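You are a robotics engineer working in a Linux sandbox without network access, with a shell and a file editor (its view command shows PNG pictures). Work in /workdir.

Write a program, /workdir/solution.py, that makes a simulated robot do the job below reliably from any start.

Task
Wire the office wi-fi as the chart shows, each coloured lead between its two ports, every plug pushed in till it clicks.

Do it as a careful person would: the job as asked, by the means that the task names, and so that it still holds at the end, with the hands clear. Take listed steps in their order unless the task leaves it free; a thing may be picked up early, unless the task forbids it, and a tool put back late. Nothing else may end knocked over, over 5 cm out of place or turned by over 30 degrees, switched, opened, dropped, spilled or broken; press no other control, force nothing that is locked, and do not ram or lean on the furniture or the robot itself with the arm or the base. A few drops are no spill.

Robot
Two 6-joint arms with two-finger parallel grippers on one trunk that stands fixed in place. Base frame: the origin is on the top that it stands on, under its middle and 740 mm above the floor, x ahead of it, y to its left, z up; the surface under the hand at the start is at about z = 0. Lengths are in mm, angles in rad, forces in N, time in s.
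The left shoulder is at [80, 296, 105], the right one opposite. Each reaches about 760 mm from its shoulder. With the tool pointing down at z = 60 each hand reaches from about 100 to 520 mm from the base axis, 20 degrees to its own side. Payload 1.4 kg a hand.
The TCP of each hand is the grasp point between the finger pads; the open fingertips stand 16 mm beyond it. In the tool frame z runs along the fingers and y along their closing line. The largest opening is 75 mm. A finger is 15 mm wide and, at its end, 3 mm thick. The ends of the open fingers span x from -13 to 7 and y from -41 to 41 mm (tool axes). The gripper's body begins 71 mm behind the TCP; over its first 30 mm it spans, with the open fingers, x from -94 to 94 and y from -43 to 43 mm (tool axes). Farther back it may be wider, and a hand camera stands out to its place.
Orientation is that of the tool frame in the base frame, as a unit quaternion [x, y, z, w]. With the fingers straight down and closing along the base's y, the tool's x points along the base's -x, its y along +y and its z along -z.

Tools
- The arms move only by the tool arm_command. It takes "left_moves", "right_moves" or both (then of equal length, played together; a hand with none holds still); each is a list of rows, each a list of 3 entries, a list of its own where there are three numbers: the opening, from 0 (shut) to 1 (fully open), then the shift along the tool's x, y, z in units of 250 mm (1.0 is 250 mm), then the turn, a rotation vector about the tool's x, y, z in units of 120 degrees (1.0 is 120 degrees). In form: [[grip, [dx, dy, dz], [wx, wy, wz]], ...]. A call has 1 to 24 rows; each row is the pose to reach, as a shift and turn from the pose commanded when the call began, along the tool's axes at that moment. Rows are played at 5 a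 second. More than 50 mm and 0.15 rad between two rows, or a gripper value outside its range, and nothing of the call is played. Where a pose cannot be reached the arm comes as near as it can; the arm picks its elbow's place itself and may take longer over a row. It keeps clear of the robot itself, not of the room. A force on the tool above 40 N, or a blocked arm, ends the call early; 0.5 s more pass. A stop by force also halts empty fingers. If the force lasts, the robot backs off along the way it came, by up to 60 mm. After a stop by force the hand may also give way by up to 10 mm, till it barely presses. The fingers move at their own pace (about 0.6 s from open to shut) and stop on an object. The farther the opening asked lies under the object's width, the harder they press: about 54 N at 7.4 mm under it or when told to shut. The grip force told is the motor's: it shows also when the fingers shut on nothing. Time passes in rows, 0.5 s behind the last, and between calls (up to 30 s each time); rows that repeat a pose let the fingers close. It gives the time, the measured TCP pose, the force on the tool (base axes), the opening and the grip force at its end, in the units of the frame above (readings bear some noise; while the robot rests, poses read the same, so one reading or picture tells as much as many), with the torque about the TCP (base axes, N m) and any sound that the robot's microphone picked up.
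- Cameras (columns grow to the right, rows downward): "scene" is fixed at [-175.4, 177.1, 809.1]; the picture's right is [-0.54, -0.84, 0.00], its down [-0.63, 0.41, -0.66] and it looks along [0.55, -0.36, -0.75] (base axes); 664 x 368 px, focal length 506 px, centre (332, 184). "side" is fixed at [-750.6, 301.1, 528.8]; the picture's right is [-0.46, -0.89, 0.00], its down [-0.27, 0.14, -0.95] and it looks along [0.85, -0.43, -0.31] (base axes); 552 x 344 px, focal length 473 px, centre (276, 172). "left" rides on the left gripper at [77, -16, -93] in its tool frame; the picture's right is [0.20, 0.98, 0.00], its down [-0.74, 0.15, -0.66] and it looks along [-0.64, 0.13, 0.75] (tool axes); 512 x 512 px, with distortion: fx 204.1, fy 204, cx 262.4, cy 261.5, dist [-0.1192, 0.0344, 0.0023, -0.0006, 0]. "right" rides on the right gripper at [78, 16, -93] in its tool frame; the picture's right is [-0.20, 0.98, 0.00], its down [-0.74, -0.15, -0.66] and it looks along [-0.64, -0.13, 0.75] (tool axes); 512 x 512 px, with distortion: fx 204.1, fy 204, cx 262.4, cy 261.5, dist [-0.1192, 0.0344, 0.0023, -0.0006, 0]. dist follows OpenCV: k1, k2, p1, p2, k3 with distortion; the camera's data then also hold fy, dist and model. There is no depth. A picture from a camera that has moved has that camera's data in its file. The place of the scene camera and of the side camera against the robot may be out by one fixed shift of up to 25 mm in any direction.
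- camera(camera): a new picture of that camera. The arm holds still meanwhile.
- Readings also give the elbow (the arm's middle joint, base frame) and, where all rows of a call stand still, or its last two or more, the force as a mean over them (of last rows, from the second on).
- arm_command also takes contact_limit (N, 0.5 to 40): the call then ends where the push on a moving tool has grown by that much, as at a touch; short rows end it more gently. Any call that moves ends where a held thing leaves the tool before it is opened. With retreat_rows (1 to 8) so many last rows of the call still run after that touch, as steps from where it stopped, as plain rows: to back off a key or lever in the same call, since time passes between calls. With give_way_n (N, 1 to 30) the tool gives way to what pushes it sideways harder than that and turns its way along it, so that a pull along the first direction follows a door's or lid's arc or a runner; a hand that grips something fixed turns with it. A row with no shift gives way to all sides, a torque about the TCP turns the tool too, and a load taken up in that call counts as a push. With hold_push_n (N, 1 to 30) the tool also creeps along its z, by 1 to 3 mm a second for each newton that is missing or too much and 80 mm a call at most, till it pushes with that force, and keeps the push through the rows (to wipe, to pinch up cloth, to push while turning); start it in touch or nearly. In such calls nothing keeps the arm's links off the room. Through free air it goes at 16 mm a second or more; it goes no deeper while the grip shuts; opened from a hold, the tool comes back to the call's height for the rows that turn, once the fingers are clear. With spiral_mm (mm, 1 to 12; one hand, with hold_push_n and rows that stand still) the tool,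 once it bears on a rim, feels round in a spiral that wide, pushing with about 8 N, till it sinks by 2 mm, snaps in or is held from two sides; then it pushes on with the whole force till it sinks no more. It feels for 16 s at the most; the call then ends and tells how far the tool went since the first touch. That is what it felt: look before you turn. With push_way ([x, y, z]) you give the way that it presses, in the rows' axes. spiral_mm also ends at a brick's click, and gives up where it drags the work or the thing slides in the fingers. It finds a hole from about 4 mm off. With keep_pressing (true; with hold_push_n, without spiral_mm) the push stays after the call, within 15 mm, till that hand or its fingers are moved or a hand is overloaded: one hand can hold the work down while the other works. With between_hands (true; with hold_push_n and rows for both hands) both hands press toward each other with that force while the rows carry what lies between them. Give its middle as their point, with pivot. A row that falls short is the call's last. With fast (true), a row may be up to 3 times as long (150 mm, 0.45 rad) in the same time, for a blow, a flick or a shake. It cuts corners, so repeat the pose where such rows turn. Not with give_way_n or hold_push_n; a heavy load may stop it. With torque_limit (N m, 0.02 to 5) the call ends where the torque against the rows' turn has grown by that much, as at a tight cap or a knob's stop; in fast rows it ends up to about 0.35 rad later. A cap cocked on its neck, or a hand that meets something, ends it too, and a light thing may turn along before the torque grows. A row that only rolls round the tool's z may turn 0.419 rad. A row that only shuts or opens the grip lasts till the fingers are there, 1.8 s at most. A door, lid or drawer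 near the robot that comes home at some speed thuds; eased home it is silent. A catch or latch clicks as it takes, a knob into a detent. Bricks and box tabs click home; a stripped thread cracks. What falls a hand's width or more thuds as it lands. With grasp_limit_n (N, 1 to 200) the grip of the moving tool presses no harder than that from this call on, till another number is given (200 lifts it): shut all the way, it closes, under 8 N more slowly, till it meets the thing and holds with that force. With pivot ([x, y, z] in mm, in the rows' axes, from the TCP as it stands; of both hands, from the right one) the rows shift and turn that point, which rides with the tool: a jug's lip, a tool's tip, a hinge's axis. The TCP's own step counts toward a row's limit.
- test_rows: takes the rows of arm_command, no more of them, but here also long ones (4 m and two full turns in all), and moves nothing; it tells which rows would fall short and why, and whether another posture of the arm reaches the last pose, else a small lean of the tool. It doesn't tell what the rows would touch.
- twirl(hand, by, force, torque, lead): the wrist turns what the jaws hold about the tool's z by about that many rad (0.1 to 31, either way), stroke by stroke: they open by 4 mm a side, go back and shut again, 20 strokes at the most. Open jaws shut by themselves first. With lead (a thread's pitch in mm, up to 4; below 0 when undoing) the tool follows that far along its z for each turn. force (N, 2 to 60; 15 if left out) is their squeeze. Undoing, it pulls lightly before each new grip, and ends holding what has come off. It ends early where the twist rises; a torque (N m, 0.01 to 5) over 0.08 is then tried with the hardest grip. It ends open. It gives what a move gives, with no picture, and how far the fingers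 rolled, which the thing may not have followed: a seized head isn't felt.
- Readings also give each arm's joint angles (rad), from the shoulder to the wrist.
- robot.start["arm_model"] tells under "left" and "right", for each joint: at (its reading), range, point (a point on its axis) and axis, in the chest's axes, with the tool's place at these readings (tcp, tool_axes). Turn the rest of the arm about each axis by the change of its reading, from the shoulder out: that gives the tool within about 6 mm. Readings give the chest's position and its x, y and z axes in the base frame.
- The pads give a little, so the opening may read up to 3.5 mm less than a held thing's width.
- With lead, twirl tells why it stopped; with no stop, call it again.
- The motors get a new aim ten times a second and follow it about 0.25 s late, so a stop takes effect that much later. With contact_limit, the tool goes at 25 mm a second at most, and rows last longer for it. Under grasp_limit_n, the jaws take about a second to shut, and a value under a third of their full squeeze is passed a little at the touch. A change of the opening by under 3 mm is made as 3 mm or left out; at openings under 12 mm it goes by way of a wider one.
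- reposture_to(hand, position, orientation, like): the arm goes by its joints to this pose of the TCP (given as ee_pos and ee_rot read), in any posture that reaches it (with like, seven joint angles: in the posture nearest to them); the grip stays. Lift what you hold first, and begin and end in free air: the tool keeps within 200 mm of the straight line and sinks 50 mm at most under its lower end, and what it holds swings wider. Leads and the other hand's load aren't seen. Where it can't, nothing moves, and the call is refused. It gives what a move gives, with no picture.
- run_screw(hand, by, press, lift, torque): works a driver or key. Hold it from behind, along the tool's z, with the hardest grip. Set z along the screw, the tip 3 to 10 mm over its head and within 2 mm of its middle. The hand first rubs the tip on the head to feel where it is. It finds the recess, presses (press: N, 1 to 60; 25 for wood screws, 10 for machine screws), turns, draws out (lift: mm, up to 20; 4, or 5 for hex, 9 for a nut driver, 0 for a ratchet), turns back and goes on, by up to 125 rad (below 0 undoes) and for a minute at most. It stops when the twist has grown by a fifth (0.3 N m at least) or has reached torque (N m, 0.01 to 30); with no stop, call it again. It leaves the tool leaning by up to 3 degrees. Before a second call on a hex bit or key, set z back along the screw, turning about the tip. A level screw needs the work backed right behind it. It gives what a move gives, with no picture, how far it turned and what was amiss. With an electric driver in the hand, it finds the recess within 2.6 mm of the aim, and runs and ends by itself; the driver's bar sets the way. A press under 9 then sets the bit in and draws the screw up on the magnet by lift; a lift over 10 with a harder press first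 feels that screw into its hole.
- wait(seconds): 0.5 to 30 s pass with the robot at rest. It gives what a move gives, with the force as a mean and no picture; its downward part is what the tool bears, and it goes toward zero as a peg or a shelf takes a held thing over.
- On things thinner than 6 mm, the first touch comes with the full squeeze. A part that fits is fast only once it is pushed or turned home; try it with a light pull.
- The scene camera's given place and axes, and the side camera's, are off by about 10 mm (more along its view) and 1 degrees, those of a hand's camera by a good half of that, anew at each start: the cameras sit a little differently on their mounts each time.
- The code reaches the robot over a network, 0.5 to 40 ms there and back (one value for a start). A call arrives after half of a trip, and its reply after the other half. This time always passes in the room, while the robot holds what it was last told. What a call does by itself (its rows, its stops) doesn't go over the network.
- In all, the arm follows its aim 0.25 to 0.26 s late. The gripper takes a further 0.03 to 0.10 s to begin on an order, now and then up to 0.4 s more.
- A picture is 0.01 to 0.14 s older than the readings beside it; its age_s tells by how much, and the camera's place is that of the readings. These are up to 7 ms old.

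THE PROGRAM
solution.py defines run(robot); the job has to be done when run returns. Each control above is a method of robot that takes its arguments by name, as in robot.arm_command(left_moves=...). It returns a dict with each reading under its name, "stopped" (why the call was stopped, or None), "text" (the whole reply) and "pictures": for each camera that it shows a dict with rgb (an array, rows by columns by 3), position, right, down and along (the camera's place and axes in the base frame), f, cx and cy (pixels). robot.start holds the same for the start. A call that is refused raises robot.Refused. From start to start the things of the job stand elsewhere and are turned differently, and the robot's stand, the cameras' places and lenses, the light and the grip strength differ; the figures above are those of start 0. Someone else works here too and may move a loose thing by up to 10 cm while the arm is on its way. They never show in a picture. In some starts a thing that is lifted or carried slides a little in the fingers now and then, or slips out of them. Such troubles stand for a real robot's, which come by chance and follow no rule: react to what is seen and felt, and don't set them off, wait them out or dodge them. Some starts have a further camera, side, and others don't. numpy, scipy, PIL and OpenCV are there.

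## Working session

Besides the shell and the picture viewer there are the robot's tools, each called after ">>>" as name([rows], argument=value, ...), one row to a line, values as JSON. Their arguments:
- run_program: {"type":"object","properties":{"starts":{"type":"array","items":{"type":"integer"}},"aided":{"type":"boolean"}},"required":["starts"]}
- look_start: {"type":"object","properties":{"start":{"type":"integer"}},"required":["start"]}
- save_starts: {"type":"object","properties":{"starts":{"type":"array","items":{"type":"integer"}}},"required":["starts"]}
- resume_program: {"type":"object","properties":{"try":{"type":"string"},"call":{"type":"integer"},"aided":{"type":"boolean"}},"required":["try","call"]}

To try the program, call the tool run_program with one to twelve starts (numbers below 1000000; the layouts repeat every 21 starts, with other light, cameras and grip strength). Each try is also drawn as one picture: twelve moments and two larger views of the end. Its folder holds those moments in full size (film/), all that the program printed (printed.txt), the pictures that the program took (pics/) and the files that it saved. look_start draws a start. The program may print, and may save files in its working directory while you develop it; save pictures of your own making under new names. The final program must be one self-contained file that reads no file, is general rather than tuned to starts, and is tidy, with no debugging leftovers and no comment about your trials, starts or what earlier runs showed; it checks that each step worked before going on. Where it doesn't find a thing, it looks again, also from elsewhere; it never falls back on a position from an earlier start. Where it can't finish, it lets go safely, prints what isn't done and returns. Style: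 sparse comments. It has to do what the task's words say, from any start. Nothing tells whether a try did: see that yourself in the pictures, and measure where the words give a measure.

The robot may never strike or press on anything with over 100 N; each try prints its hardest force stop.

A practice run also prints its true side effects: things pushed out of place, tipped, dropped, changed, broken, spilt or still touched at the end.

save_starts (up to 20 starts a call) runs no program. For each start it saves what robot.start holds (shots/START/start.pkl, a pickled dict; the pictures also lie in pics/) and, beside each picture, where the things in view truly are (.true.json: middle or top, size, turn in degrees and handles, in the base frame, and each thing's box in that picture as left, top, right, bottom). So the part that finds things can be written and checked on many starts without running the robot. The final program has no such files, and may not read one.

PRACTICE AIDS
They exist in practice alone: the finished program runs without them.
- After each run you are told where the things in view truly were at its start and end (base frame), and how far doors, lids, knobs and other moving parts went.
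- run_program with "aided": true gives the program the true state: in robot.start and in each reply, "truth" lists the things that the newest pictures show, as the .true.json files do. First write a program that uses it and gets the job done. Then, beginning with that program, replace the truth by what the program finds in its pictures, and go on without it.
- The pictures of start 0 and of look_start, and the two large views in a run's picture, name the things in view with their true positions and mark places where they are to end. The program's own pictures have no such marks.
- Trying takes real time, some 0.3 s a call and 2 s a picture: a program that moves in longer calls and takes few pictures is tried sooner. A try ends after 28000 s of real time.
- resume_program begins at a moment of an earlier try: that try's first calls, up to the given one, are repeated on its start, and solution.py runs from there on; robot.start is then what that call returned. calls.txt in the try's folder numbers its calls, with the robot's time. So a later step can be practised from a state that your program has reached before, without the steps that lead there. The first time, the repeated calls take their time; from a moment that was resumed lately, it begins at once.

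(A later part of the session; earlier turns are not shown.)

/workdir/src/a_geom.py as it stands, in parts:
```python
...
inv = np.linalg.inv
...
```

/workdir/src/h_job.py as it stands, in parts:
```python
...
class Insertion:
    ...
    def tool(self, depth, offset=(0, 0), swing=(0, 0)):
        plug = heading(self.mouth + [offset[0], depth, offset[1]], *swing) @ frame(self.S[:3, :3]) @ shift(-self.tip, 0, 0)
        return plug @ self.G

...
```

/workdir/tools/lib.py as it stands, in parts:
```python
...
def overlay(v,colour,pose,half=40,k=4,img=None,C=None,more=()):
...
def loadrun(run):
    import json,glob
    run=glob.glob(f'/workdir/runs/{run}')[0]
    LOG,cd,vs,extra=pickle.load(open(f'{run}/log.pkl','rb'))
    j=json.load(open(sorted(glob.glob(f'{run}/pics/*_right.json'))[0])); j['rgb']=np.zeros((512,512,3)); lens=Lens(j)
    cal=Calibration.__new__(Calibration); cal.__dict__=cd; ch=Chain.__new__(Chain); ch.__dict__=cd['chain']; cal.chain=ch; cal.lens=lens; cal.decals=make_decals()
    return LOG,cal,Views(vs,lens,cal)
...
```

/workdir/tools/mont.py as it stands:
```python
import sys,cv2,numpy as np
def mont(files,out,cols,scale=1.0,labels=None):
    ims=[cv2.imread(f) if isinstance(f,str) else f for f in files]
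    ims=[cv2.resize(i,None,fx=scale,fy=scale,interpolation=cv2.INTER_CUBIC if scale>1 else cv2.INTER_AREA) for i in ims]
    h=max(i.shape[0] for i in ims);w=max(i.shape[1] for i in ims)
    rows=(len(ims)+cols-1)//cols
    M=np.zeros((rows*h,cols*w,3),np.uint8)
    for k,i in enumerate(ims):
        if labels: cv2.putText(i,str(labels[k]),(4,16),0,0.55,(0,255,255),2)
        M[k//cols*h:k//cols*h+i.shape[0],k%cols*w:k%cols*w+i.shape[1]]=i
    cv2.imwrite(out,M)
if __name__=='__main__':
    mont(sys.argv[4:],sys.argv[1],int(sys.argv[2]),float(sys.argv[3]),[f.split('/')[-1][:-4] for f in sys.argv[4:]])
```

View /workdir/view/m0.png

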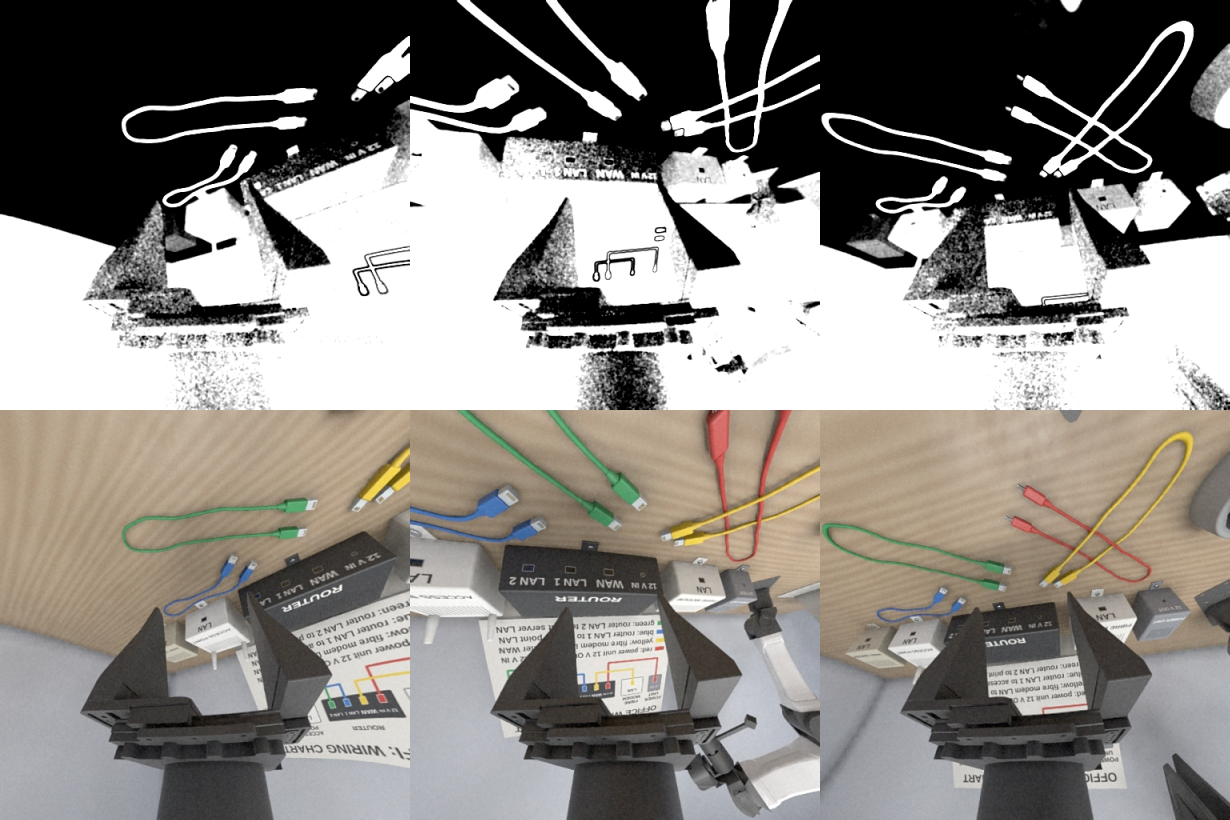

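>>> run_program(starts=[0,1,2], aided=true)

```text
start 0: the program ran to its end; ended at 547 s after 325 calls; force stops 6, the hardest at 43 N; side effects: none; picture: runs/010_start0/film.png
truly, at the start (base frame, mm): red lead middle [160.0, -60.0, 4.0]; red plug middle [162.0, -197.0, 6.0], turned -173.0 degrees; red plug middle [200.0, -191.0, 6.0], turned -170.0 degrees; yellow lead middle [118.0, -87.0, 5.0]; yellow plug middle [241.0, -104.0, 7.0], turned -91.0 degrees; yellow plug middle [228.0, -77.0, 6.0], turned -104.0 degrees; blue lead middle [488.0, -296.0, 3.0]; blue plug middle [394.0, -252.0, 6.0], turned 80.0 degrees; blue plug middle [400.0, -214.0, 6.0], turned 80.0 degrees; green lead middle [337.0, -316.0, 3.0]; green plug middle [279.0, -189.0, 6.0], turned 17.0 degrees; green plug middle [315.0, -178.0, 6.0], turned 17.0 degrees; wiring chart middle [519.0, 33.0, 163.0], turned -42.0 degrees
truly, at the end (base frame, mm): red lead middle [99.0, -28.0, 21.0]; red plug middle [209.0, -63.0, 15.0], turned -148.0 degrees; red plug middle [132.0, 81.0, 39.0], turned -44.0 degrees; yellow lead middle [196.0, -62.0, 33.0]; yellow plug middle [338.0, -123.0, 38.0], turned -51.0 degrees; yellow plug middle [217.0, -2.0, 38.0], turned -45.0 degrees; blue lead middle [425.0, -264.0, 3.0]; blue plug middle [433.0, -354.0, 7.0], turned -111.0 degrees; blue plug middle [339.0, -153.0, 6.0], turned 75.0 degrees; green lead middle [419.0, -374.0, 19.0]; green plug middle [416.0, -200.0, 38.0], turned -45.0 degrees; green plug middle [592.0, -376.0, 38.0], turned -45.0 degrees; wiring chart middle [519.0, 33.0, 163.0], turned -42.0 degrees
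Not done: router 12 V IN, router LAN 1, access point LAN

start 1: the program ran to its end; ended at 393 s after 242 calls; force stops 6, the hardest at 42 N; side effects: none; picture: runs/010_start1/film.png
truly, at the start (base frame, mm): red lead middle [149.0, -175.0, 3.0]; red plug middle [254.0, -262.0, 6.0], turned -122.0 degrees; red plug middle [274.0, -230.0, 6.0], turned -122.0 degrees; yellow lead middle [142.0, -18.0, 3.0]; yellow plug middle [225.0, -104.0, 6.0], turned -127.0 degrees; yellow plug middle [248.0, -74.0, 6.0], turned -127.0 degrees; blue lead middle [484.0, -303.0, 3.0]; blue plug middle [386.0, -242.0, 6.0], turned 57.0 degrees; blue plug middle [407.0, -210.0, 6.0], turned 57.0 degrees; green lead middle [397.0, -445.0, 3.0]; green plug middle [312.0, -334.0, 6.0], turned 29.0 degrees; green plug middle [346.0, -316.0, 6.0], turned 29.0 degrees; wiring chart middle [532.0, 14.0, 163.0], turned -44.0 degrees
truly, at the end (base frame, mm): red lead middle [129.0, -87.0, 17.0]; red plug middle [300.0, -88.0, 37.0], turned -45.0 degrees; red plug middle [131.0, 82.0, 39.0], turned -46.0 degrees; yellow lead middle [199.0, -138.0, 20.0]; yellow plug middle [338.0, -124.0, 38.0], turned -48.0 degrees; yellow plug middle [217.0, -2.0, 38.0], turned -44.0 degrees; blue lead middle [457.0, -292.0, 3.0]; blue plug middle [461.0, -344.0, 6.0], turned -96.0 degrees; blue plug middle [386.0, -174.0, 6.0], turned 44.0 degrees; green lead middle [416.0, -469.0, 11.0]; green plug middle [237.0, -373.0, 6.0], turned 51.0 degrees; green plug middle [592.0, -377.0, 38.0], turned -45.0 degrees; wiring chart middle [532.0, 14.0, 163.0], turned -44.0 degrees
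Not done: router LAN 1, router LAN 2, access point LAN

start 2: the program ran to its end; ended at 580 s after 326 calls; force stops 3, the hardest at 40 N; side effects: none; picture: runs/010_start2/film.png
truly, at the start (base frame, mm): red lead middle [118.0, -159.0, 3.0]; red plug middle [188.0, -277.0, 6.0], turned -142.0 degrees; red plug middle [218.0, -254.0, 6.0], turned -142.0 degrees; yellow lead middle [182.0, -120.0, 3.0]; yellow plug middle [271.0, -199.0, 6.0], turned -122.0 degrees; yellow plug middle [291.0, -166.0, 6.0], turned -122.0 degrees; blue lead middle [465.0, -284.0, 3.0]; blue plug middle [376.0, -210.0, 6.0], turned 49.0 degrees; blue plug middle [401.0, -182.0, 6.0], turned 49.0 degrees; green lead middle [479.0, -460.0, 3.0]; green plug middle [367.0, -379.0, 6.0], turned 46.0 degrees; green plug middle [393.0, -352.0, 6.0], turned 46.0 degrees; wiring chart middle [505.0, 54.0, 163.0], turned -43.0 degrees
truly, at the end (base frame, mm): red lead middle [129.0, -88.0, 20.0]; red plug middle [300.0, -88.0, 37.0], turned -45.0 degrees; red plug middle [131.0, 82.0, 39.0], turned -46.0 degrees; yellow lead middle [201.0, -140.0, 19.0]; yellow plug middle [339.0, -125.0, 38.0], turned -45.0 degrees; yellow plug middle [217.0, -2.0, 38.0], turned -45.0 degrees; blue lead middle [360.0, -297.0, 22.0]; blue plug middle [378.0, -163.0, 38.0], turned -44.0 degrees; blue plug middle [499.0, -285.0, 39.0], turned -46.0 degrees; green lead middle [401.0, -531.0, 3.0]; green plug middle [375.0, -381.0, 6.0], turned 2.0 degrees; green plug middle [522.0, -437.0, 6.0], turned -47.0 degrees; wiring chart middle [505.0, 54.0, 163.0], turned -43.0 degrees
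Not done: router LAN 2, print server LAN
```

```bash
cd /workdir; cat > tools/ev.sh <<'E'
#!/bin/bash
# key events of a run
grep -E "STEP|SETBACK|captured|SEATED|  spot |  gripped|stopped|cpu|out of reach" /workdir/runs/$1/notes.txt | sed -E 's/ +/ /g' | cut -c1-${2:-150}
E
chmod +x tools/ev.sh; tools/ev.sh 010_start1
```

```text
[11] STEP yellow
[18] gripped [-8.98 0.9 12.33 0.02 33.15 0.07] asked [-9.63 0. 12.43 -0. 33. 0. ] width 13.0
[23] captured yellow fibre modem LAN try 0
[24] arm 19 t 44.3 w 13.0 heard: snap stopped in row 8 (right hand): the arm was blocked; the commanded pose is now the measured one
[24] SEATED yellow fibre modem LAN 24
[27] STEP yellow
[35] gripped [-7.93 -0.32 11.58 -0.15 33.36 0.21] asked [-9.63 0. 12.43 -0. 33. 0. ] width 13.0
[40] captured yellow router WAN try 0
[41] arm 19 t 70.6 w 13.0 heard: snap stopped in row 8 (right hand): the arm was blocked; the commanded pose is now the measured one
[41] SEATED yellow router WAN 24
[44] STEP red
[52] gripped [-8.05 -0.12 12.01 -0.05 29.22 0.06] asked [-8.66 0. 12.7 -0. 29. 0. ] width 11.0
[57] captured red power unit 12 V OUT try 0
[58] SEATED red power unit 12 V OUT 24
[61] STEP red
[68] gripped [-9.29 0.48 11.91 0.07 33.05 0.27] asked [-9.63 0. 12.43 -0. 33. 0. ] width 10.9
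[75] captured red router 12 V IN try 1
[76] arm 19 t 137.4 w 10.9 heard: snap stopped in row 8 (right hand): the arm was blocked; the commanded pose is now the measured one
[76] SEATED red router 12 V IN 24
[79] STEP blue
[85] arm 3 t 148.9 w 27.8 stopped in row 1 (right hand): the force on the tool passed its limit at 40 N (the readings are from after the stop); the co
[85] SETBACK blue the arm was stopped
[87] STEP blue
[95] gripped [ -2.06 -1.64 22.55 179.96 0.15 0.65] asked [ 0.7 -0. 12.3 180. 0. 0. ] width 0.0
[95] SETBACK blue the fingers shut on nothing
[97] STEP blue
[104] arm 3 t 171.8 w 28.3 stopped in row 3 (right hand): the force on the tool passed its limit at 42 N (the readings are from after the stop); the c
[104] SETBACK blue the arm was stopped
[106] STEP blue
[114] gripped [ -2.89 -2.59 21.63 -179.77 0.85 1.01] asked [ 0.7 -0. 12.3 180. 0. 0. ] width 0.0
[114] SETBACK blue the fingers shut on nothing
[116] STEP blue
[124] arm 2 t 197.3 w 18.4 stopped in row 1 (right hand): the force on the tool passed its limit at 40 N (the readings are from after the stop); the c
[124] gripped [ 11.53 10.06 20.38 179.95 19.05 -1.81] asked [ 6.34 2. 12.99 180. 20. 0. ] width 18.4
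[125] spot [ 185.33 -113.84] yaw -34 swing -72 cost 1.53 covered 0.0
[131] STEP blue
[139] gripped [-8.73 -1.04 14.2 7.74 32.57 0.07] asked [-9.53 -1.34 12.43 8. 33. 0. ] width 13.0
[145] captured blue access point LAN try 0
[150] arm 23 t 253.0 w 12.8 stopped in row 10 (right hand): the force on the tool passed its limit at 40 N (the readings are from after the stop); the
[152] SETBACK blue the plug did not click
[152] spot [200.72 -85. ] yaw 88 swing 48 cost 0.07 covered 0.01
[156] arm 6 t 263.6 w 13.0 stopped in row 6 (right hand): the force on the tool passed its limit at 42 N (the readings are from after the stop); the c
[159] STEP blue
[167] gripped [-4.66 -2. 21.15 0.26 30.38 0.3 ] asked [-8.66 -2. 12.7 -0. 29. 0. ] width 0.0
[167] SETBACK blue the fingers shut on nothing
[168] arm 2 t 277.6 w 25.0 right hand out of reach, approached as far as the arm can: row 1 (row 1: the arm can't take that pose from this posture; sh
[169] STEP green
[177] gripped [ 0.49 2.1 18.6 -179.33 -16.09 -0.08] asked [ -3.62 0. 13.52 180. -15. 0. ] width 0.0
[177] SETBACK green the fingers shut on nothing
[179] STEP green
[183] SETBACK green the plug is not where it was seen
[185] STEP green
[189] SETBACK green the plug is not where it was seen
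[191] STEP green
[195] SETBACK green the plug is not where it was seen
[197] STEP green
[204] arm 1 t 328.9 w 22.0 stopped in row 1 (right hand): the force on the tool passed its limit at 41 N (the readings are from after the stop); the c
[204] SETBACK green the arm was stopped
[206] STEP green
[214] gripped [ -38.14 -2.89 13.01 -179.92 -15.27 -0.07] asked [-39.62 -2. 13.52 180. -15. 0. ] width 3.1
[215] spot [ 160. -176.45] yaw 79 swing 48 cost 0.63 covered 0.0
[221] STEP green
[230] gripped [-9.29 0.86 12.67 -0.43 33.07 0.16] asked [-9.63 0. 12.43 -0. 33. 0. ] width 13.0
[235] captured green print server LAN try 0
[238] SEATED green print server LAN 29
[242] cpu 35.008985352
```

```bash
cd /workdir; awk -F'[][]' '$2>=79 && $2<=104' runs/010_start1/notes.txt | sed -E 's/ +/ /g' | cut -c1-230; cd tools; python - <<'E'
from lib import *
LOG,cal,V=loadrun('010_start1')
for i in range(80,97):
    n,kw,r=LOG[i]
    if n!='camera': print(i+1,np.degrees(np.array(r['right_joint angles']))[cal.chain.used].round(1),r['right_force'],r['right_ee_pos'])
print(LOG[84][2]['text'][:900])
E
```

```text
[79] arm 3 t 139.9 w 25.0
[79] STEP blue
[79] travel [117.94 -5.92 120. 72.64 10. 0. ] routes 2 wanted 10 spare 4.9
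[80] arm 9 t 142.4 w 59.9
[81] view 25 marks 8 tool [116.43 0.02 124.51 73.14 12. 0.66] res [-0.04 -0.09 0.11]
[81] found blue near [ 87.22 -40.29] [array([ 0.04, 89.86, -62.52, 6.57, -169.06]), array([ 0.04, 82.34, -24.71, 5.5 , -170.7 ])]
[81] option [ 82.34 -24.71 5.5 ] -171 access point LAN 0.4 {'station': 0, 'turn': 180, 'lean': -15, 'opening': 28, 'aside': 0, 'direct': False, 'pose': 0}
[81] option [ 89.86 -62.52 6.57] -169 router LAN 1 0.4 {'station': 0, 'turn': 180, 'lean': -15, 'opening': 28, 'aside': 0, 'direct': False, 'pose': 0}
[81] travel [ 84.77 -26.63 51.15 10.42 -8.42 9.69] routes 2 wanted -8.5 spare 2.0
[82] arm 15 t 146.6 w 27.7
[83] view 26 marks 4 tool [ 84.03 -25.43 62.02 10.94 -8.19 11.11] res [ 0.79 -0.38 -0.09]
[83] refit [ 82.58 -24.47 4.55] [-169.91 5.44 -4.88] doubt 0.05
[84] arm 5 t 148.4 w 27.5
[85] arm 3 t 148.9 w 27.8 stopped in row 1 (right hand): the force on the tool passed its limit at 40 N (the readings are from after the stop); the commanded pose is now the me
[85] SETBACK blue the arm was stopped
[86] arm 2 t 149.9 w 25.0
[87] arm 2 t 150.8 w 25.0
[87] STEP blue
[87] travel [132.15 -41.31 75. 27.49 10. 0. ] routes 1 wanted 0.1 spare 4.9
[88] arm 5 t 152.3 w 59.9
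[89] view 27 marks 4 tool [133.05 -36.89 70.25 27.07 10.32 0.89] res [ 0.03 0.25 -0.13]
[89] found blue near [ 86.1 -43.62] [array([ 0.03, 90.46, -62.2 , 5.23, -167.68]), array([ 0.04, 82.88, -24.4 , 4.62, -170.57])]
[89] option [ 82.88 -24.4 4.62] -171 access point LAN 0.42 {'station': 0, 'turn': 180, 'lean': 0, 'opening': 28, 'aside': 0, 'direct': False, 'pose': 0}
[89] option [ 90.46 -62.2 5.23] -168 router LAN 1 0.44 {'station': 0, 'turn': 180, 'lean': 0, 'opening': 28, 'aside': 0, 'direct': False, 'pose': 0}
[89] travel [ 80.65 -26.48 48.56 10.63 8.81 7.77] routes 1 wanted -9.3 spare 2.0
[90] arm 4 t 154.2 w 27.7
[91] view 28 marks 4 tool [ 85.2 -26.36 47.72 10.28 9.63 7.5 ] res [ 0.35 -0.11 0.08]
[91] refit [ 82.65 -24.57 5.19] [-169.73 5.13 -5.94] doubt 0.06
[92] arm 5 t 156.0 w 27.4
[93] arm 2 t 156.9 w 27.0
[94] arm 2 t 157.8 w 26.8
[95] arm 2 t 158.9 w 0.0
[95] gripped [ -2.06 -1.64 22.55 179.96 0.15 0.65] asked [ 0.7 -0. 12.3 180. 0. 0. ] width 0.0
[95] SETBACK blue the fingers shut on nothing
[96] arm 2 t 160.0 w 24.0
[97] arm 4 t 161.3 w 24.5
[97] STEP blue
[97] travel [117.58 -9.11 120. 72.44 10. 0. ] routes 1 wanted -8.8 spare 1.5
[98] arm 10 t 163.9 w 60.2
[99] view 29 marks 7 tool [111.27 -18.65 86.79 72.44 6.04 1.05] res [ 0.27 -0.59 -0.73]
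[99] found blue near [ 86.67 -43.3 ] [array([ 0.04, 81.56, -24.57, 4.06, -171.84]), array([ 0.04, 89.65, -61.96, 6. , -169.55])]
[99] option [ 81.56 -24.57 4.06] -172 access point LAN 0.43 {'station': 0, 'turn': 180, 'lean': 0, 'opening': 28, 'aside': 0, 'direct': False, 'pose': 0}
[99] option [ 89.65 -61.96 6. ] -170 router LAN 1 0.41 {'station': 0, 'turn': 180, 'lean': -15, 'opening': 28, 'aside': 0, 'direct': False, 'pose': 0}
[99] travel [ 79.98 -27.28 47.97 9.38 6.09 11.5 ] routes 2 wanted -9.1 spare 2.0
[100] arm 15 t 168.0 w 27.6
[101] view 30 marks 2 tool [ 65.37 -27.64 38.12 9.53 2.84 11.96] res [ 0.31 -0.13 -0.2 ]
[101] refit [ 81.34 -25.23 5.34] [-169.91 1.62 -2.71] doubt 0.03
[102] arm 5 t 169.8 w 27.1
[103] arm 3 t 170.9 w 26.6
[104] arm 3 t 171.8 w 28.3 stopped in row 3 (right hand): the force on the tool passed its limit at 42 N (the readings are from after the stop); the commanded pose is now the me
[104] SETBACK blue the arm was stopped
82 [ 3.9 26.6 88.9 63.4 75.9 37.1] [-3.4, -2.0, 2.9] [409.5, -209.8, 60.5]
84 [ 6.2 32.8 83.1 70.8 83.6 40.9] [-2.0, -4.6, 7.2] [402.0, -215.2, 43.4]
85 [ 6.1 33.2 83.1 71.8 84.  40.7] [0.4, 0.5, 1.2] [397.7, -217.8, 42.2]
86 [ 6.1 33.2 83.1 70.9 83.8 40.7] [2.3, -0.8, 1.6] [401.1, -217.2, 41.1]
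87 [ 5.9 32.9 81.3 73.1 83.9 40.7] [3.4, 1.2, 0.0] [401.6, -218.0, 50.9]
88 [ 5.6 23.2 88.2 57.7 93.4 23.3] [6.0, 1.1, 1.1] [437.3, -255.5, 69.6]
90 [  9.9  16.2 103.5  47.1  91.2  44.9] [0.6, -2.8, 0.7] [410.3, -210.9, 47.3]
92 [10.7 23.9 97.1 55.2 94.8 45.6] [-2.9, -3.3, 7.8] [404.0, -217.2, 27.9]
93 [10.8 24.  97.1 55.  94.7 45.8] [-5.9, -7.6, 13.0] [404.4, -216.1, 27.2]
94 [10.9 24.1 97.2 54.9 94.6 46. ] [-7.0, -9.8, 18.1] [404.3, -215.2, 26.6]
95 [11.3 24.7 96.3 53.9 93.1 45.8] [-3.0, -5.1, 17.3] [410.4, -206.8, 26.5]
96 [11.1 24.2 96.9 55.  94.8 46.1] [-6.2, -8.5, 16.8] [405.1, -214.5, 26.7]
97 [11.1 24.7 94.2 58.9 94.5 46.2] [-3.4, -6.4, -0.6] [402.8, -214.0, 36.0]
clock: 148.9
left_ee_pos: [300.3, 242.4, 293.7]
left_ee_rot: [0.001, 0.969, -0.063, 0.239]
left_force: [-0.2, 0.1, 0.6]
left_torque: [-0.02, 0.0, -0.02]
left_width: 75.0
left_finger_force: 0.1
left_joint angles: [0.176, -0.171, 0.0, 1.297, 1.518, 1.531, 0.183]
left_elbow: [35.1, 304.1, 365.1]
right_ee_pos: [397.7, -217.8, 42.2]
right_ee_rot: [0.3, 0.95, 0.021, -0.085]
right_force: [0.4, 0.5, 1.2]
right_torque: [-0.01, 0.03, 0.01]
right_width: 27.8
right_finger_force: 0.1
right_joint angles: [0.106, 0.579, 0.0, 1.45, 1.253, 1.466, 0.71]
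right_elbow: [223.9, -282.8, 326.2]
right joints allow a turn about the tool's z of: [1.222, -2.793]
chest position: [0.2, -0.0, 105.1]
chest axes: [[1.0, 0.0, 0.0], [0.0, 1.0, 0.0], [0.0, 0.0, 1.0]]
stops so far: 4, the hardest at 40 N
stopped in row 1 (right hand): the force on the tool passed its limit at 40 N (the readings are from after the stop); the
```

```bash
cd /workdir; cat > tools/nt.sh <<'E'
#!/bin/bash
awk -F'[][]' -v a=$2 -v b=$3 '$2>=a && $2<=b' /workdir/runs/$1/notes.txt | grep -vE "^\[[0-9]+\] +arm [0-9]+ t [0-9.]+ w [0-9.]+ *$" | sed -E "s/ +/ /g; s/array//g; s/'(station|turn|lean|opening|aside|direct|pose|tilt)': //g" | cut -c1-${4:-170}
E
chmod +x tools/nt.sh; tools/nt.sh 010_start1 131 158; tools/nt.sh 010_start1 169 196
```

```text
[131] STEP blue
[131] travel [209.64 -74.57 75. 82.56 10. 0. ] routes 1 wanted 10 spare 23.3
[133] view 36 marks 5 tool [209.55 -78.63 67.54 82.25 9.05 0.92] res [ 0.32 0.21 -0.02]
[133] found blue near [ 185.33 -113.84] [([ 0.03, 173.98, -143.33, 5.02, -75.73]), ([ 0.07, 80.66, -9.38, 8.15, -174.07])]
[133] option [ 173.98 -143.33 5.02] -76 access point LAN 0.38 {0, 8, 33, 30.0, 0, True, 0}
[133] travel [ 170.61 -135.79 50.4 -67.81 26.93 1.18] routes 1 wanted 10 spare 9.5
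[135] view 37 marks 0 tool [ 169.93 -138.92 42.67 -68.08 27.19 -0.17] res [ 0.01 0.26 -0.46]
[135] refit [ 174. -143.75 6.08] [-75.62 3.27 0. ] doubt 0.07
[139] gripped [-8.73 -1.04 14.2 7.74 32.57 0.07] asked [-9.53 -1.34 12.43 8. 33. 0. ] width 13.0
[140] view 38 marks 0 tool [ 171.17 -136.77 20.82 -67.94 29.24 0.65] res [ 0.23 0. -0.48]
[140] travel [200. -56.73 52.2 90. 32.57 0. ] routes 1 wanted 4.6 spare 2.1
[143] tip [ -4.07 -7.44 -15.78] ang [0.52 1.69 0.31]
[144] view 39 marks 6 tool [196.17 -41.53 36.87 90.53 30.88 0.31] res [-0.15 0.09 -0.34]
[145] tip [-1.6 6.57 -0.24] ang [ 0.18 -0.44 0.38]
[145] captured blue access point LAN try 0
[146] tip [-2.28 9.89 -0.74] ang [-0. 0.09 0.81]
[147] tip [-2.86 11.5 0.1 ] ang [-0.13 -0.2 0.6 ]
[148] tip [-2.61 10.91 -0.77] ang [-0.07 -0.05 0.52]
[149] tip [-2.69 12.32 0.19] ang [ 0.05 -0.46 0.31]
[150] arm 23 t 253.0 w 12.8 stopped in row 10 (right hand): the force on the tool passed its limit at 40 N (the readings are from after the stop); the commanded pose is n
[150] tip [-1.17 9.61 -0.56] ang [-0.29 1.29 -0.73]
[151] tip [-3.11 13.46 1.38] ang [ 0.42 -2.04 1.4 ]
[152] tip [0.14 7.73 1.06] ang [ 1.28 -4.21 0.36]
[152] SETBACK blue the plug did not click
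[152] spot [200.72 -85. ] yaw 88 swing 48 cost 0.07 covered 0.01
[152] travel [200.35 -93.73 35.3 87.6 32.57 0. ] routes 1 wanted 10 spare 26.7
[156] arm 6 t 263.6 w 13.0 stopped in row 6 (right hand): the force on the tool passed its limit at 42 N (the readings are from after the stop); the commanded pose is now
[156] travel [200.91 -93.73 21.3 91.28 32.57 0. ] routes 1 wanted -9.0 spare 22.6
[169] STEP green
[169] travel [ 131.19 -121.51 75. 84.61 10. 0. ] routes 1 wanted 10 spare 48.5
[171] view 42 marks 2 tool [ 121.49 -118.74 43.93 84.14 9.95 0.25] res [-0.01 0.2 -0.1 ]
[171] found green near [ 108.4 -161.63] [([ 0.03, 111.45, -145.2 , 6.3 , 152.98]), ([ 0.05, 102.96, -180.63, 8.36, 163.34])]
[171] option [ 111.45 -145.2 6.3 ] 153 print server LAN 0.4 {0, 180, -15, 28, 0, False, 0}
[171] option [ 102.96 -180.63 8.36] 163 router LAN 2 0.4 {0, 180, -15, 28, 0, False, 0}
[171] travel [ 112.24 -148.02 51.98 -25.91 -7.99 9.08] routes 1 wanted 10 spare 75.8
[173] view 43 marks 3 tool [ 113.38 -138.88 31.88 -25.31 -7.02 11.64] res [ 0.38 0.38 -0.16]
[173] refit [ 110.99 -146.04 7.37] [156.78 2.77 -2.24] doubt 0.07
[177] gripped [ 0.49 2.1 18.6 -179.33 -16.09 -0.08] asked [ -3.62 0. 13.52 180. -15. 0. ] width 0.0
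[177] SETBACK green the fingers shut on nothing
[179] STEP green
[179] travel [ 129.97 -122.81 75. 84.61 10. 0. ] routes 1 wanted 10 spare 74.7
[181] view 44 marks 1 tool [ 121.14 -136.57 28.78 86.76 3.49 1.32] res [-0.13 -0.05 -0.33]
[181] found green near [ 107.2 -162.91] [([ 0.04, 106.99, -156.07, 7.27, 163.24]), ([ 0.04, 97.93, -201.4 , 8.29, 172.98])]
[181] option [ 106.99 -156.07 7.27] 163 print server LAN 0.42 {0, 0, -15, 28, 0, False, 0}
[181] option [ 97.93 -201.4 8.29] 173 router LAN 2 0.45 {0, 180, -15, 22, 0, False, 0}
[181] travel [ 101.89 -156.53 52.3 163.94 -19.92 -8.1 ] routes 1 wanted 10 spare 67.3
[183] view 45 marks 3 tool [ 96.46 -164.68 19.86 166.61 -20.42 -4.21] res [-0.68 -0.06 0.02]
[183] refit [ 106.83 -153.71 3.73] [159.41 10.55 -10.68] doubt 1.11
[183] SETBACK green the plug is not where it was seen
[185] STEP green
[185] travel [ 126.99 -139.7 75. 82.49 10. 0. ] routes 1 wanted 10 spare 80.2
[187] view 46 marks 1 tool [ 120.18 -151.47 32.27 85.8 3.65 0.18] res [-0.08 0.19 -0.22]
[187] found green near [ 102.46 -178.73] [([ 0.09, 96.88, -227.17, 10.32, -176.66]), ([ 0.13, 104.18, -212. , 9.32, -167.58])]
[187] option [ 104.18 -212. 9.32] -168 print server LAN 0.84 {-36, 180, -15, 22, 0, False, 0}
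[187] option [ 96.88 -227.17 10.32] -177 router LAN 2 0.81 {19, 180, -15, 22, 2, False, 0}
[187] travel [ 142.41 -203.2 55.93 12.37 -13.41 -1.57] routes 1 wanted 10 spare 92.5
[189] view 47 marks 0 tool [ 136.17 -213.08 20.81 16.23 -16.2 -6.88] res [ 0.16 0.14 -0.14]
[189] refit [ 103.8 -212.2 7.94] [-165.97 -5.15 8.7 ] doubt 1.12
[189] SETBACK green the plug is not where it was seen
[191] STEP green
[191] travel [ 120.13 -177.88 75. 89.57 10. 0. ] routes 1 wanted 10 spare 103.8
[193] view 48 marks 1 tool [ 114.4 -190.83 37.14 91.82 3.4 1.47] res [-0.01 0.24 -0.25]
[193] found green near [ 100.53 -219.59] [([ 0.15, 101.21, -243.47, 11.09, -169.09]), ([ 0.16, 101.28, -254.68, 12.98, 179.06])]
[193] option [ 101.21 -243.47 11.09] -169 print server LAN 1.07 {-36, 180, 20, 22, -2, False, 0}
[193] option [ 101.28 -254.68 12.98] 179 router LAN 2 0.69 {0, 180, -15, 22, 2, False, 0}
[193] travel [ 105.44 -253.97 58.47 -0.47 -17.3 -11.68] routes 1 wanted 10 spare 78.3
[195] view 49 marks 0 tool [ 99.87 -262.41 34.46 2.96 -19.34 -16.35] res [ 0.62 0.23 -0.2 ]
[195] refit [ 101.28 -254.68 12.98] [179.06 -2.26 11.69] doubt 1.0
[195] SETBACK green the plug is not where it was seen
```

```bash
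cd /workdir; tools/ev.sh 010_start0 130| grep -v STEP; echo; tools/ev.sh 010_start2 130 | grep -v STEP
```

```text
[18] gripped [-9.21 -0.22 12.1 0.06 33.28 -0.05] asked [-9.63 0. 12.43 -0. 33. 0. ] width 13.0
[23] captured yellow fibre modem LAN try 0
[24] arm 14 t 43.4 w 13.0 heard: snap stopped in row 8 (right hand): the arm was blocked; the commanded pose is now the measured o
[24] SEATED yellow fibre modem LAN 24
[34] gripped [-9.1 0.8 12.26 -0.24 33.05 0.19] asked [-9.63 0. 12.43 -0. 33. 0. ] width 13.0
[39] captured yellow router WAN try 0
[40] arm 19 t 67.2 w 12.8 heard: snap stopped in row 8 (right hand): the arm was blocked; the commanded pose is now the measured o
[40] SEATED yellow router WAN 24
[47] SETBACK red the plug is not where it was seen
[53] SETBACK red the plug is not where it was seen
[63] gripped [ 18.23 1.13 18.61 -0.45 -16.97 0.15] asked [ 22.62 0. 13.52 -0. -15. 0. ] width 0.0
[63] SETBACK red the fingers shut on nothing
[72] arm 1 t 109.3 w 22.0 stopped in row 1 (right hand): the force on the tool passed its limit at 42 N (the readings are from aft
[72] SETBACK red the arm was stopped
[82] gripped [ 24.19 -3.13 11.52 0.12 -14.57 -0.33] asked [ 22.62 -2. 13.52 -0. -15. 0. ] width 4.0
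[83] spot [ -33.28 -179.43] yaw 19 swing -48 cost 0.63 covered 0.01
[97] gripped [-7.88 1.32 11.69 -0.36 29.15 0.04] asked [-8.66 0. 12.7 -0. 29. 0. ] width 11.0
[105] captured red power unit 12 V OUT try 1
[106] SEATED red power unit 12 V OUT 24
[115] SETBACK red the plug is not where it was seen
[123] arm 6 t 196.4 w 28.0 stopped in row 4 (right hand): the force on the tool passed its limit at 43 N (the readings are from af
[123] SETBACK blue the arm was stopped
[132] arm 3 t 205.1 w 28.0 stopped in row 3 (right hand): the force on the tool passed its limit at 42 N (the readings are from af
[132] SETBACK blue the arm was stopped
[142] arm 2 t 214.9 w 0.0 stopped in row 1 (right hand): the force on the tool passed its limit at 40 N (the readings are from aft
[142] gripped [-13.06 11.14 12.63 179.28 2.66 -3.7 ] asked [ 0.7 -0. 12.3 180. 0. 0. ] width 0.0
[142] SETBACK blue the fingers shut on nothing
[152] gripped [ 0.79 -2.58 12.01 -179.8 -0.1 0.32] asked [ 0.7 -0. 12.3 180. 0. 0. ] width 13.0
[153] spot [198.28 -96.13] yaw -21 swing -60 cost 1.0 covered 0.01
[169] arm 2 t 249.1 w 17.0 stopped in row 1 (right hand): the force on the tool passed its limit at 40 N (the readings are from af
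[169] gripped [ 27.32 12.24 22.78 179.42 19.86 -2.86] asked [ 25.34 -0. 12.99 180. 20. 0. ] width 17.0
[170] spot [ 122.57 -105.48] yaw -26 swing -72 cost 1.83 covered 0.04
[183] gripped [ 4.11 -0.57 16.17 -0.1 -15.05 -0.38] asked [ 3.62 0. 13.52 -0. -15. 0. ] width 13.0
[184] spot [ 202.6 -115.22] yaw -12 swing -48 cost 0.5 covered 0.0
[195] gripped [-8.17 1.94 13.09 -0.05 28.96 -0.11] asked [-8.66 2. 12.7 -0. 29. 0. ] width 13.0
[206] captured blue access point LAN try 2
[209] arm 19 t 332.9 w 13.0 stopped in row 7 (right hand): the force on the tool passed its limit at 40 N (the readings are from a
[211] arm 23 t 338.7 w 13.0 stopped in row 9 (right hand): the arm was blocked; the commanded pose is now the measured one
[213] SETBACK blue the plug did not click
[213] spot [200.6 -85. ] yaw 88 swing 48 cost 0.06 covered 0.01
[227] gripped [-9.02 0.76 11.64 0.03 33.04 0.09] asked [-9.63 0. 12.43 -0. 33. 0. ] width 13.0
[232] captured green print server LAN try 0
[233] SEATED green print server LAN 24
[243] gripped [-9.09 0.4 11.7 0.25 32.91 0.09] asked [-9.63 0. 12.43 -0. 33. 0. ] width 13.0
[255] captured green router LAN 2 try 3
[258] arm 23 t 440.6 w 13.0 stopped in row 10 (right hand): the arm was blocked; the commanded pose is now the measured one
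[260] arm 23 t 446.2 w 13.0 stopped in row 9 (right hand): the arm was blocked; the commanded pose is now the measured one
[262] SETBACK green the plug did not click
[262] spot [ 82.47 -85. ] yaw 90 swing 36 cost 0.02 covered 0.0
[278] gripped [ -0.65 -3.11 11.82 179.74 -0.06 1.03] asked [ 0.7 -0. 12.3 180. 0. 0. ] width 0.0
[278] SETBACK green the fingers shut on nothing
[288] gripped [-6.73 0.98 21.21 -8.36 33.87 -0.39] asked [-9.53 1.34 12.43 -8. 33. -0. ] width 0.0
[288] SETBACK green the fingers shut on nothing
[298] gripped [ 0.01 -0.59 9.76 0.04 0.38 -0.29] asked [-0.7 0. 12.3 -0. 0. 0. ] width 13.0
[299] spot [ 104.96 -120.12] yaw 94 swing 48 cost 0.45 covered 0.01
[313] gripped [-7.22 0.19 10.6 -0.34 33.75 -0.2 ] asked [-9.63 2. 12.43 -0. 33. 0. ] width 13.0
[320] captured green router LAN 2 try 1
[321] SEATED green router LAN 2 24
[325] cpu 45.86583115

[18] gripped [-9.76 0.25 12.57 -0.28 32.8 0.26] asked [-9.63 0. 12.43 -0. 33. 0. ] width 13.0
[23] captured yellow fibre modem LAN try 0
[24] arm 14 t 45.0 w 13.0 heard: snap stopped in row 8 (right hand): the arm was blocked; the commanded pose is now the measured o
[24] SEATED yellow fibre modem LAN 24
[35] gripped [-9.6 1.01 12.26 -0.11 33.08 0.19] asked [-9.63 0. 12.43 -0. 33. 0. ] width 13.0
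[40] captured yellow router WAN try 0
[41] arm 19 t 71.1 w 12.7 heard: snap stopped in row 8 (right hand): the arm was blocked; the commanded pose is now the measured o
[41] SEATED yellow router WAN 24
[52] gripped [-9.57 -1.34 11.81 -0.01 29. -0.16] asked [-8.66 0. 12.7 -0. 29. 0. ] width 10.8
[57] captured red power unit 12 V OUT try 0
[60] SEATED red power unit 12 V OUT 29
[69] gripped [ 3.01 0.72 14.53 -0.41 -14.97 0.57] asked [ 3.62 0. 13.52 -0. -15. 0. ] width 10.8
[70] spot [ -40.93 -190.47] yaw 22 swing -48 cost 0.18 covered 0.0
[83] gripped [-9.07 2.25 12.35 0.03 28.98 0.44] asked [-8.66 0. 12.7 -0. 29. 0. ] width 11.2
[88] captured red router 12 V IN try 0
[89] arm 19 t 155.6 w 10.8 heard: snap stopped in row 7 (right hand): the arm was blocked; the commanded pose is now the measured 
[89] SEATED red router 12 V IN 24
[100] gripped [ -8.58 -3.89 21.73 179.36 -14.38 1.55] asked [ -3.62 0. 13.52 180. -15. 0. ] width 0.0
[100] SETBACK blue the fingers shut on nothing
[110] gripped [ 3.53 2.23 11.1 -179.91 -0.68 -0.17] asked [ 0.7 -0. 12.3 180. 0. 0. ] width 13.0
[111] spot [ 74.06 -69.52] yaw 118 swing 60 cost 1.0 covered 0.0
[125] gripped [-5.57 1.05 11.28 -0.38 34.21 0.31] asked [-9.63 0. 12.43 -0. 33. 0. ] width 13.0
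[132] captured blue router LAN 1 try 1
[133] arm 14 t 231.5 w 13.0 stopped in row 8 (right hand): the arm was blocked; the commanded pose is now the measured one
[135] arm 23 t 237.1 w 13.0 stopped in row 8 (right hand): the arm was blocked; the commanded pose is now the measured one
[137] arm 23 t 242.6 w 13.0 stopped in row 7 (right hand): the arm was blocked; the commanded pose is now the measured one
[139] SETBACK blue the plug did not click
[139] spot [ 14.07 -85. ] yaw 103 swing 36 cost 0.09 covered 0.0
[153] gripped [-10.67 -1.29 12.18 -0.26 38.11 -0.25] asked [-10.77 0. 11.99 -0. 38. 0. ] width 12.7
[158] captured blue access point LAN try 0
[159] SEATED blue access point LAN 24
[169] gripped [-8.52 0.98 11.91 0.03 32.77 -0.07] asked [-9.63 0. 12.43 -0. 33. 0. ] width 13.0
[174] captured blue router LAN 1 try 0
[175] arm 18 t 304.3 w 13.0 heard: snap stopped in row 9 (right hand): the arm was blocked; the commanded pose is now the measured
[175] SEATED blue router LAN 1 24
[186] gripped [-21.16 -0.29 10.8 179.76 -15.44 -0.43] asked [-22.62 0. 13.52 180. -15. 0. ] width 12.7
[187] spot [203.66 -84.68] yaw 100 swing 60 cost 0.64 covered 0.0
[201] gripped [ -23.37 -0.36 13.12 -179.97 -15.02 -0.36] asked [-22.62 0. 13.52 180. -15. 0. ] width 12.7
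[202] spot [231. -70.56] yaw 99 swing 60 cost 0.65 covered 0.03
[203] arm 15 t 339.4 w 0.0 stopped in row 5 (right hand): the held thing left the tool; the commanded pose is now the measured one
[203] SETBACK green the arm was stopped on its way
[212] gripped [ -16.67 0.05 18.18 -179.92 -0.02 -0.18] asked [-18.3 -0. 12.3 180. 0. 0. ] width 7.1
[213] spot [231.34 -64.59] yaw 99 swing 60 cost 0.68 covered 0.03
[225] gripped [-9.91 0.29 12.95 -0.04 32.46 0.13] asked [-9.63 0. 12.43 -0. 33. 0. ] width 12.7
[230] captured green print server LAN try 0
[235] arm 23 t 402.4 w 12.7 stopped in row 11 (right hand): the arm was blocked; the commanded pose is now the measured one
[237] SETBACK green the plug did not click
[237] spot [330.92 -85. ] yaw 78 swing 48 cost 0.17 covered 0.01
[251] gripped [-8.49 -0.72 11.94 0.31 33.31 -0.08] asked [-9.63 0. 12.43 -0. 33. 0. ] width 13.0
[256] captured green print server LAN try 0
[261] arm 23 t 450.6 w 12.7 stopped in row 10 (right hand): the force on the tool passed its limit at 40 N (the readings are from 
[263] SETBACK green the plug did not click
[263] spot [330.83 -85. ] yaw 78 swing 48 cost 0.15 covered 0.01
[277] gripped [-7.94 -1.27 12.09 0.05 33.24 -0.11] asked [-9.63 0. 12.43 -0. 33. 0. ] width 12.7
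[287] captured green print server LAN try 2
[292] arm 23 t 516.8 w 12.7 stopped in row 9 (right hand): the force on the tool passed its limit at 40 N (the readings are from a
[294] SETBACK green the plug did not click
[294] spot [330.86 -85. ] yaw 78 swing 48 cost 0.17 covered 0.01
[307] gripped [-9.32 2.19 13.34 0.12 32.9 0.09] asked [-9.63 2. 12.43 -0. 33. 0. ] width 12.7
[312] captured green print server LAN try 0
[317] arm 23 t 564.0 w 12.7 stopped in row 11 (right hand): the force on the tool passed its limit at 40 N (the readings are from 
[319] SETBACK green the plug did not click
[319] spot [330.65 -85. ] yaw 78 swing 48 cost 0.17 covered 0.01
[326] cpu 40.003486153
```

```bash
cd /workdir; tools/nt.sh 010_start2 226 237 | grep -E "tip|view"; cd tools; python - <<'E'
from lib import *
ims=[];labs=[]
def at(V,call): return next(i for i,d in enumerate(V.vs) if d['call']>=call)
for run,calls in (('010_start2',(126,154,170,226,252,278)),('010_start1',(140,231,19)),('010_start0',(196,244,314))):
    LOG,cal,V=loadrun(run)
    for c in calls:
        i=at(V,c); v=V[i]; colour,G=v.held; P=v.tool@inv(G)
        top=V[i-2]; ims.append(np.vstack([overlay(top,colour,P,35,4,more=None),overlay(V[i-1],colour,P,28,5,more=None),overlay(V[i+1],colour,V[i+1].tool@inv(G),28,5,more=None)])); labs.append(f'{run[-1]}:{c}')
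mont(ims,'../view/m0.png',6,.9,labs)
E
```

```text
[226] view 58 marks 0 tool [220.01 -69.29 20.34 139.22 28.02 0.15] res [ 0.07 -0.13 -0.02]
[228] tip [ 0.05 -6.51 -7.92] ang [-0.21 0.59 0.34]
[229] view 59 marks 1 tool [330.17 -42.4 42.65 89.79 31.83 0.24] res [ 0.11 -0.1 -0.38]
[230] tip [0.98 3.37 0.72] ang [-0.15 -0.25 0.08]
[231] tip [1.88 2.17 0.58] ang [-0.96 0.96 0.36]
[232] tip [1.02 4.16 0.34] ang [-0.85 0.66 0.19]
[233] tip [ 1.65 2.26 -1.96] ang [-1.05 1.29 0.27]
[234] tip [ 1.14 4.4 -1.13] ang [-0.84 0.9 0.43]
[235] tip [-8.69 -8.17 -7.44] ang [-1.5 5.97 1.45]
[236] tip [-5.63 4.95 -1.99] ang [-1.39 -1.77 3.56]
[237] tip [ 0.71 1.7 -0.95] ang [ 0.46 -4.47 1.4 ]
```

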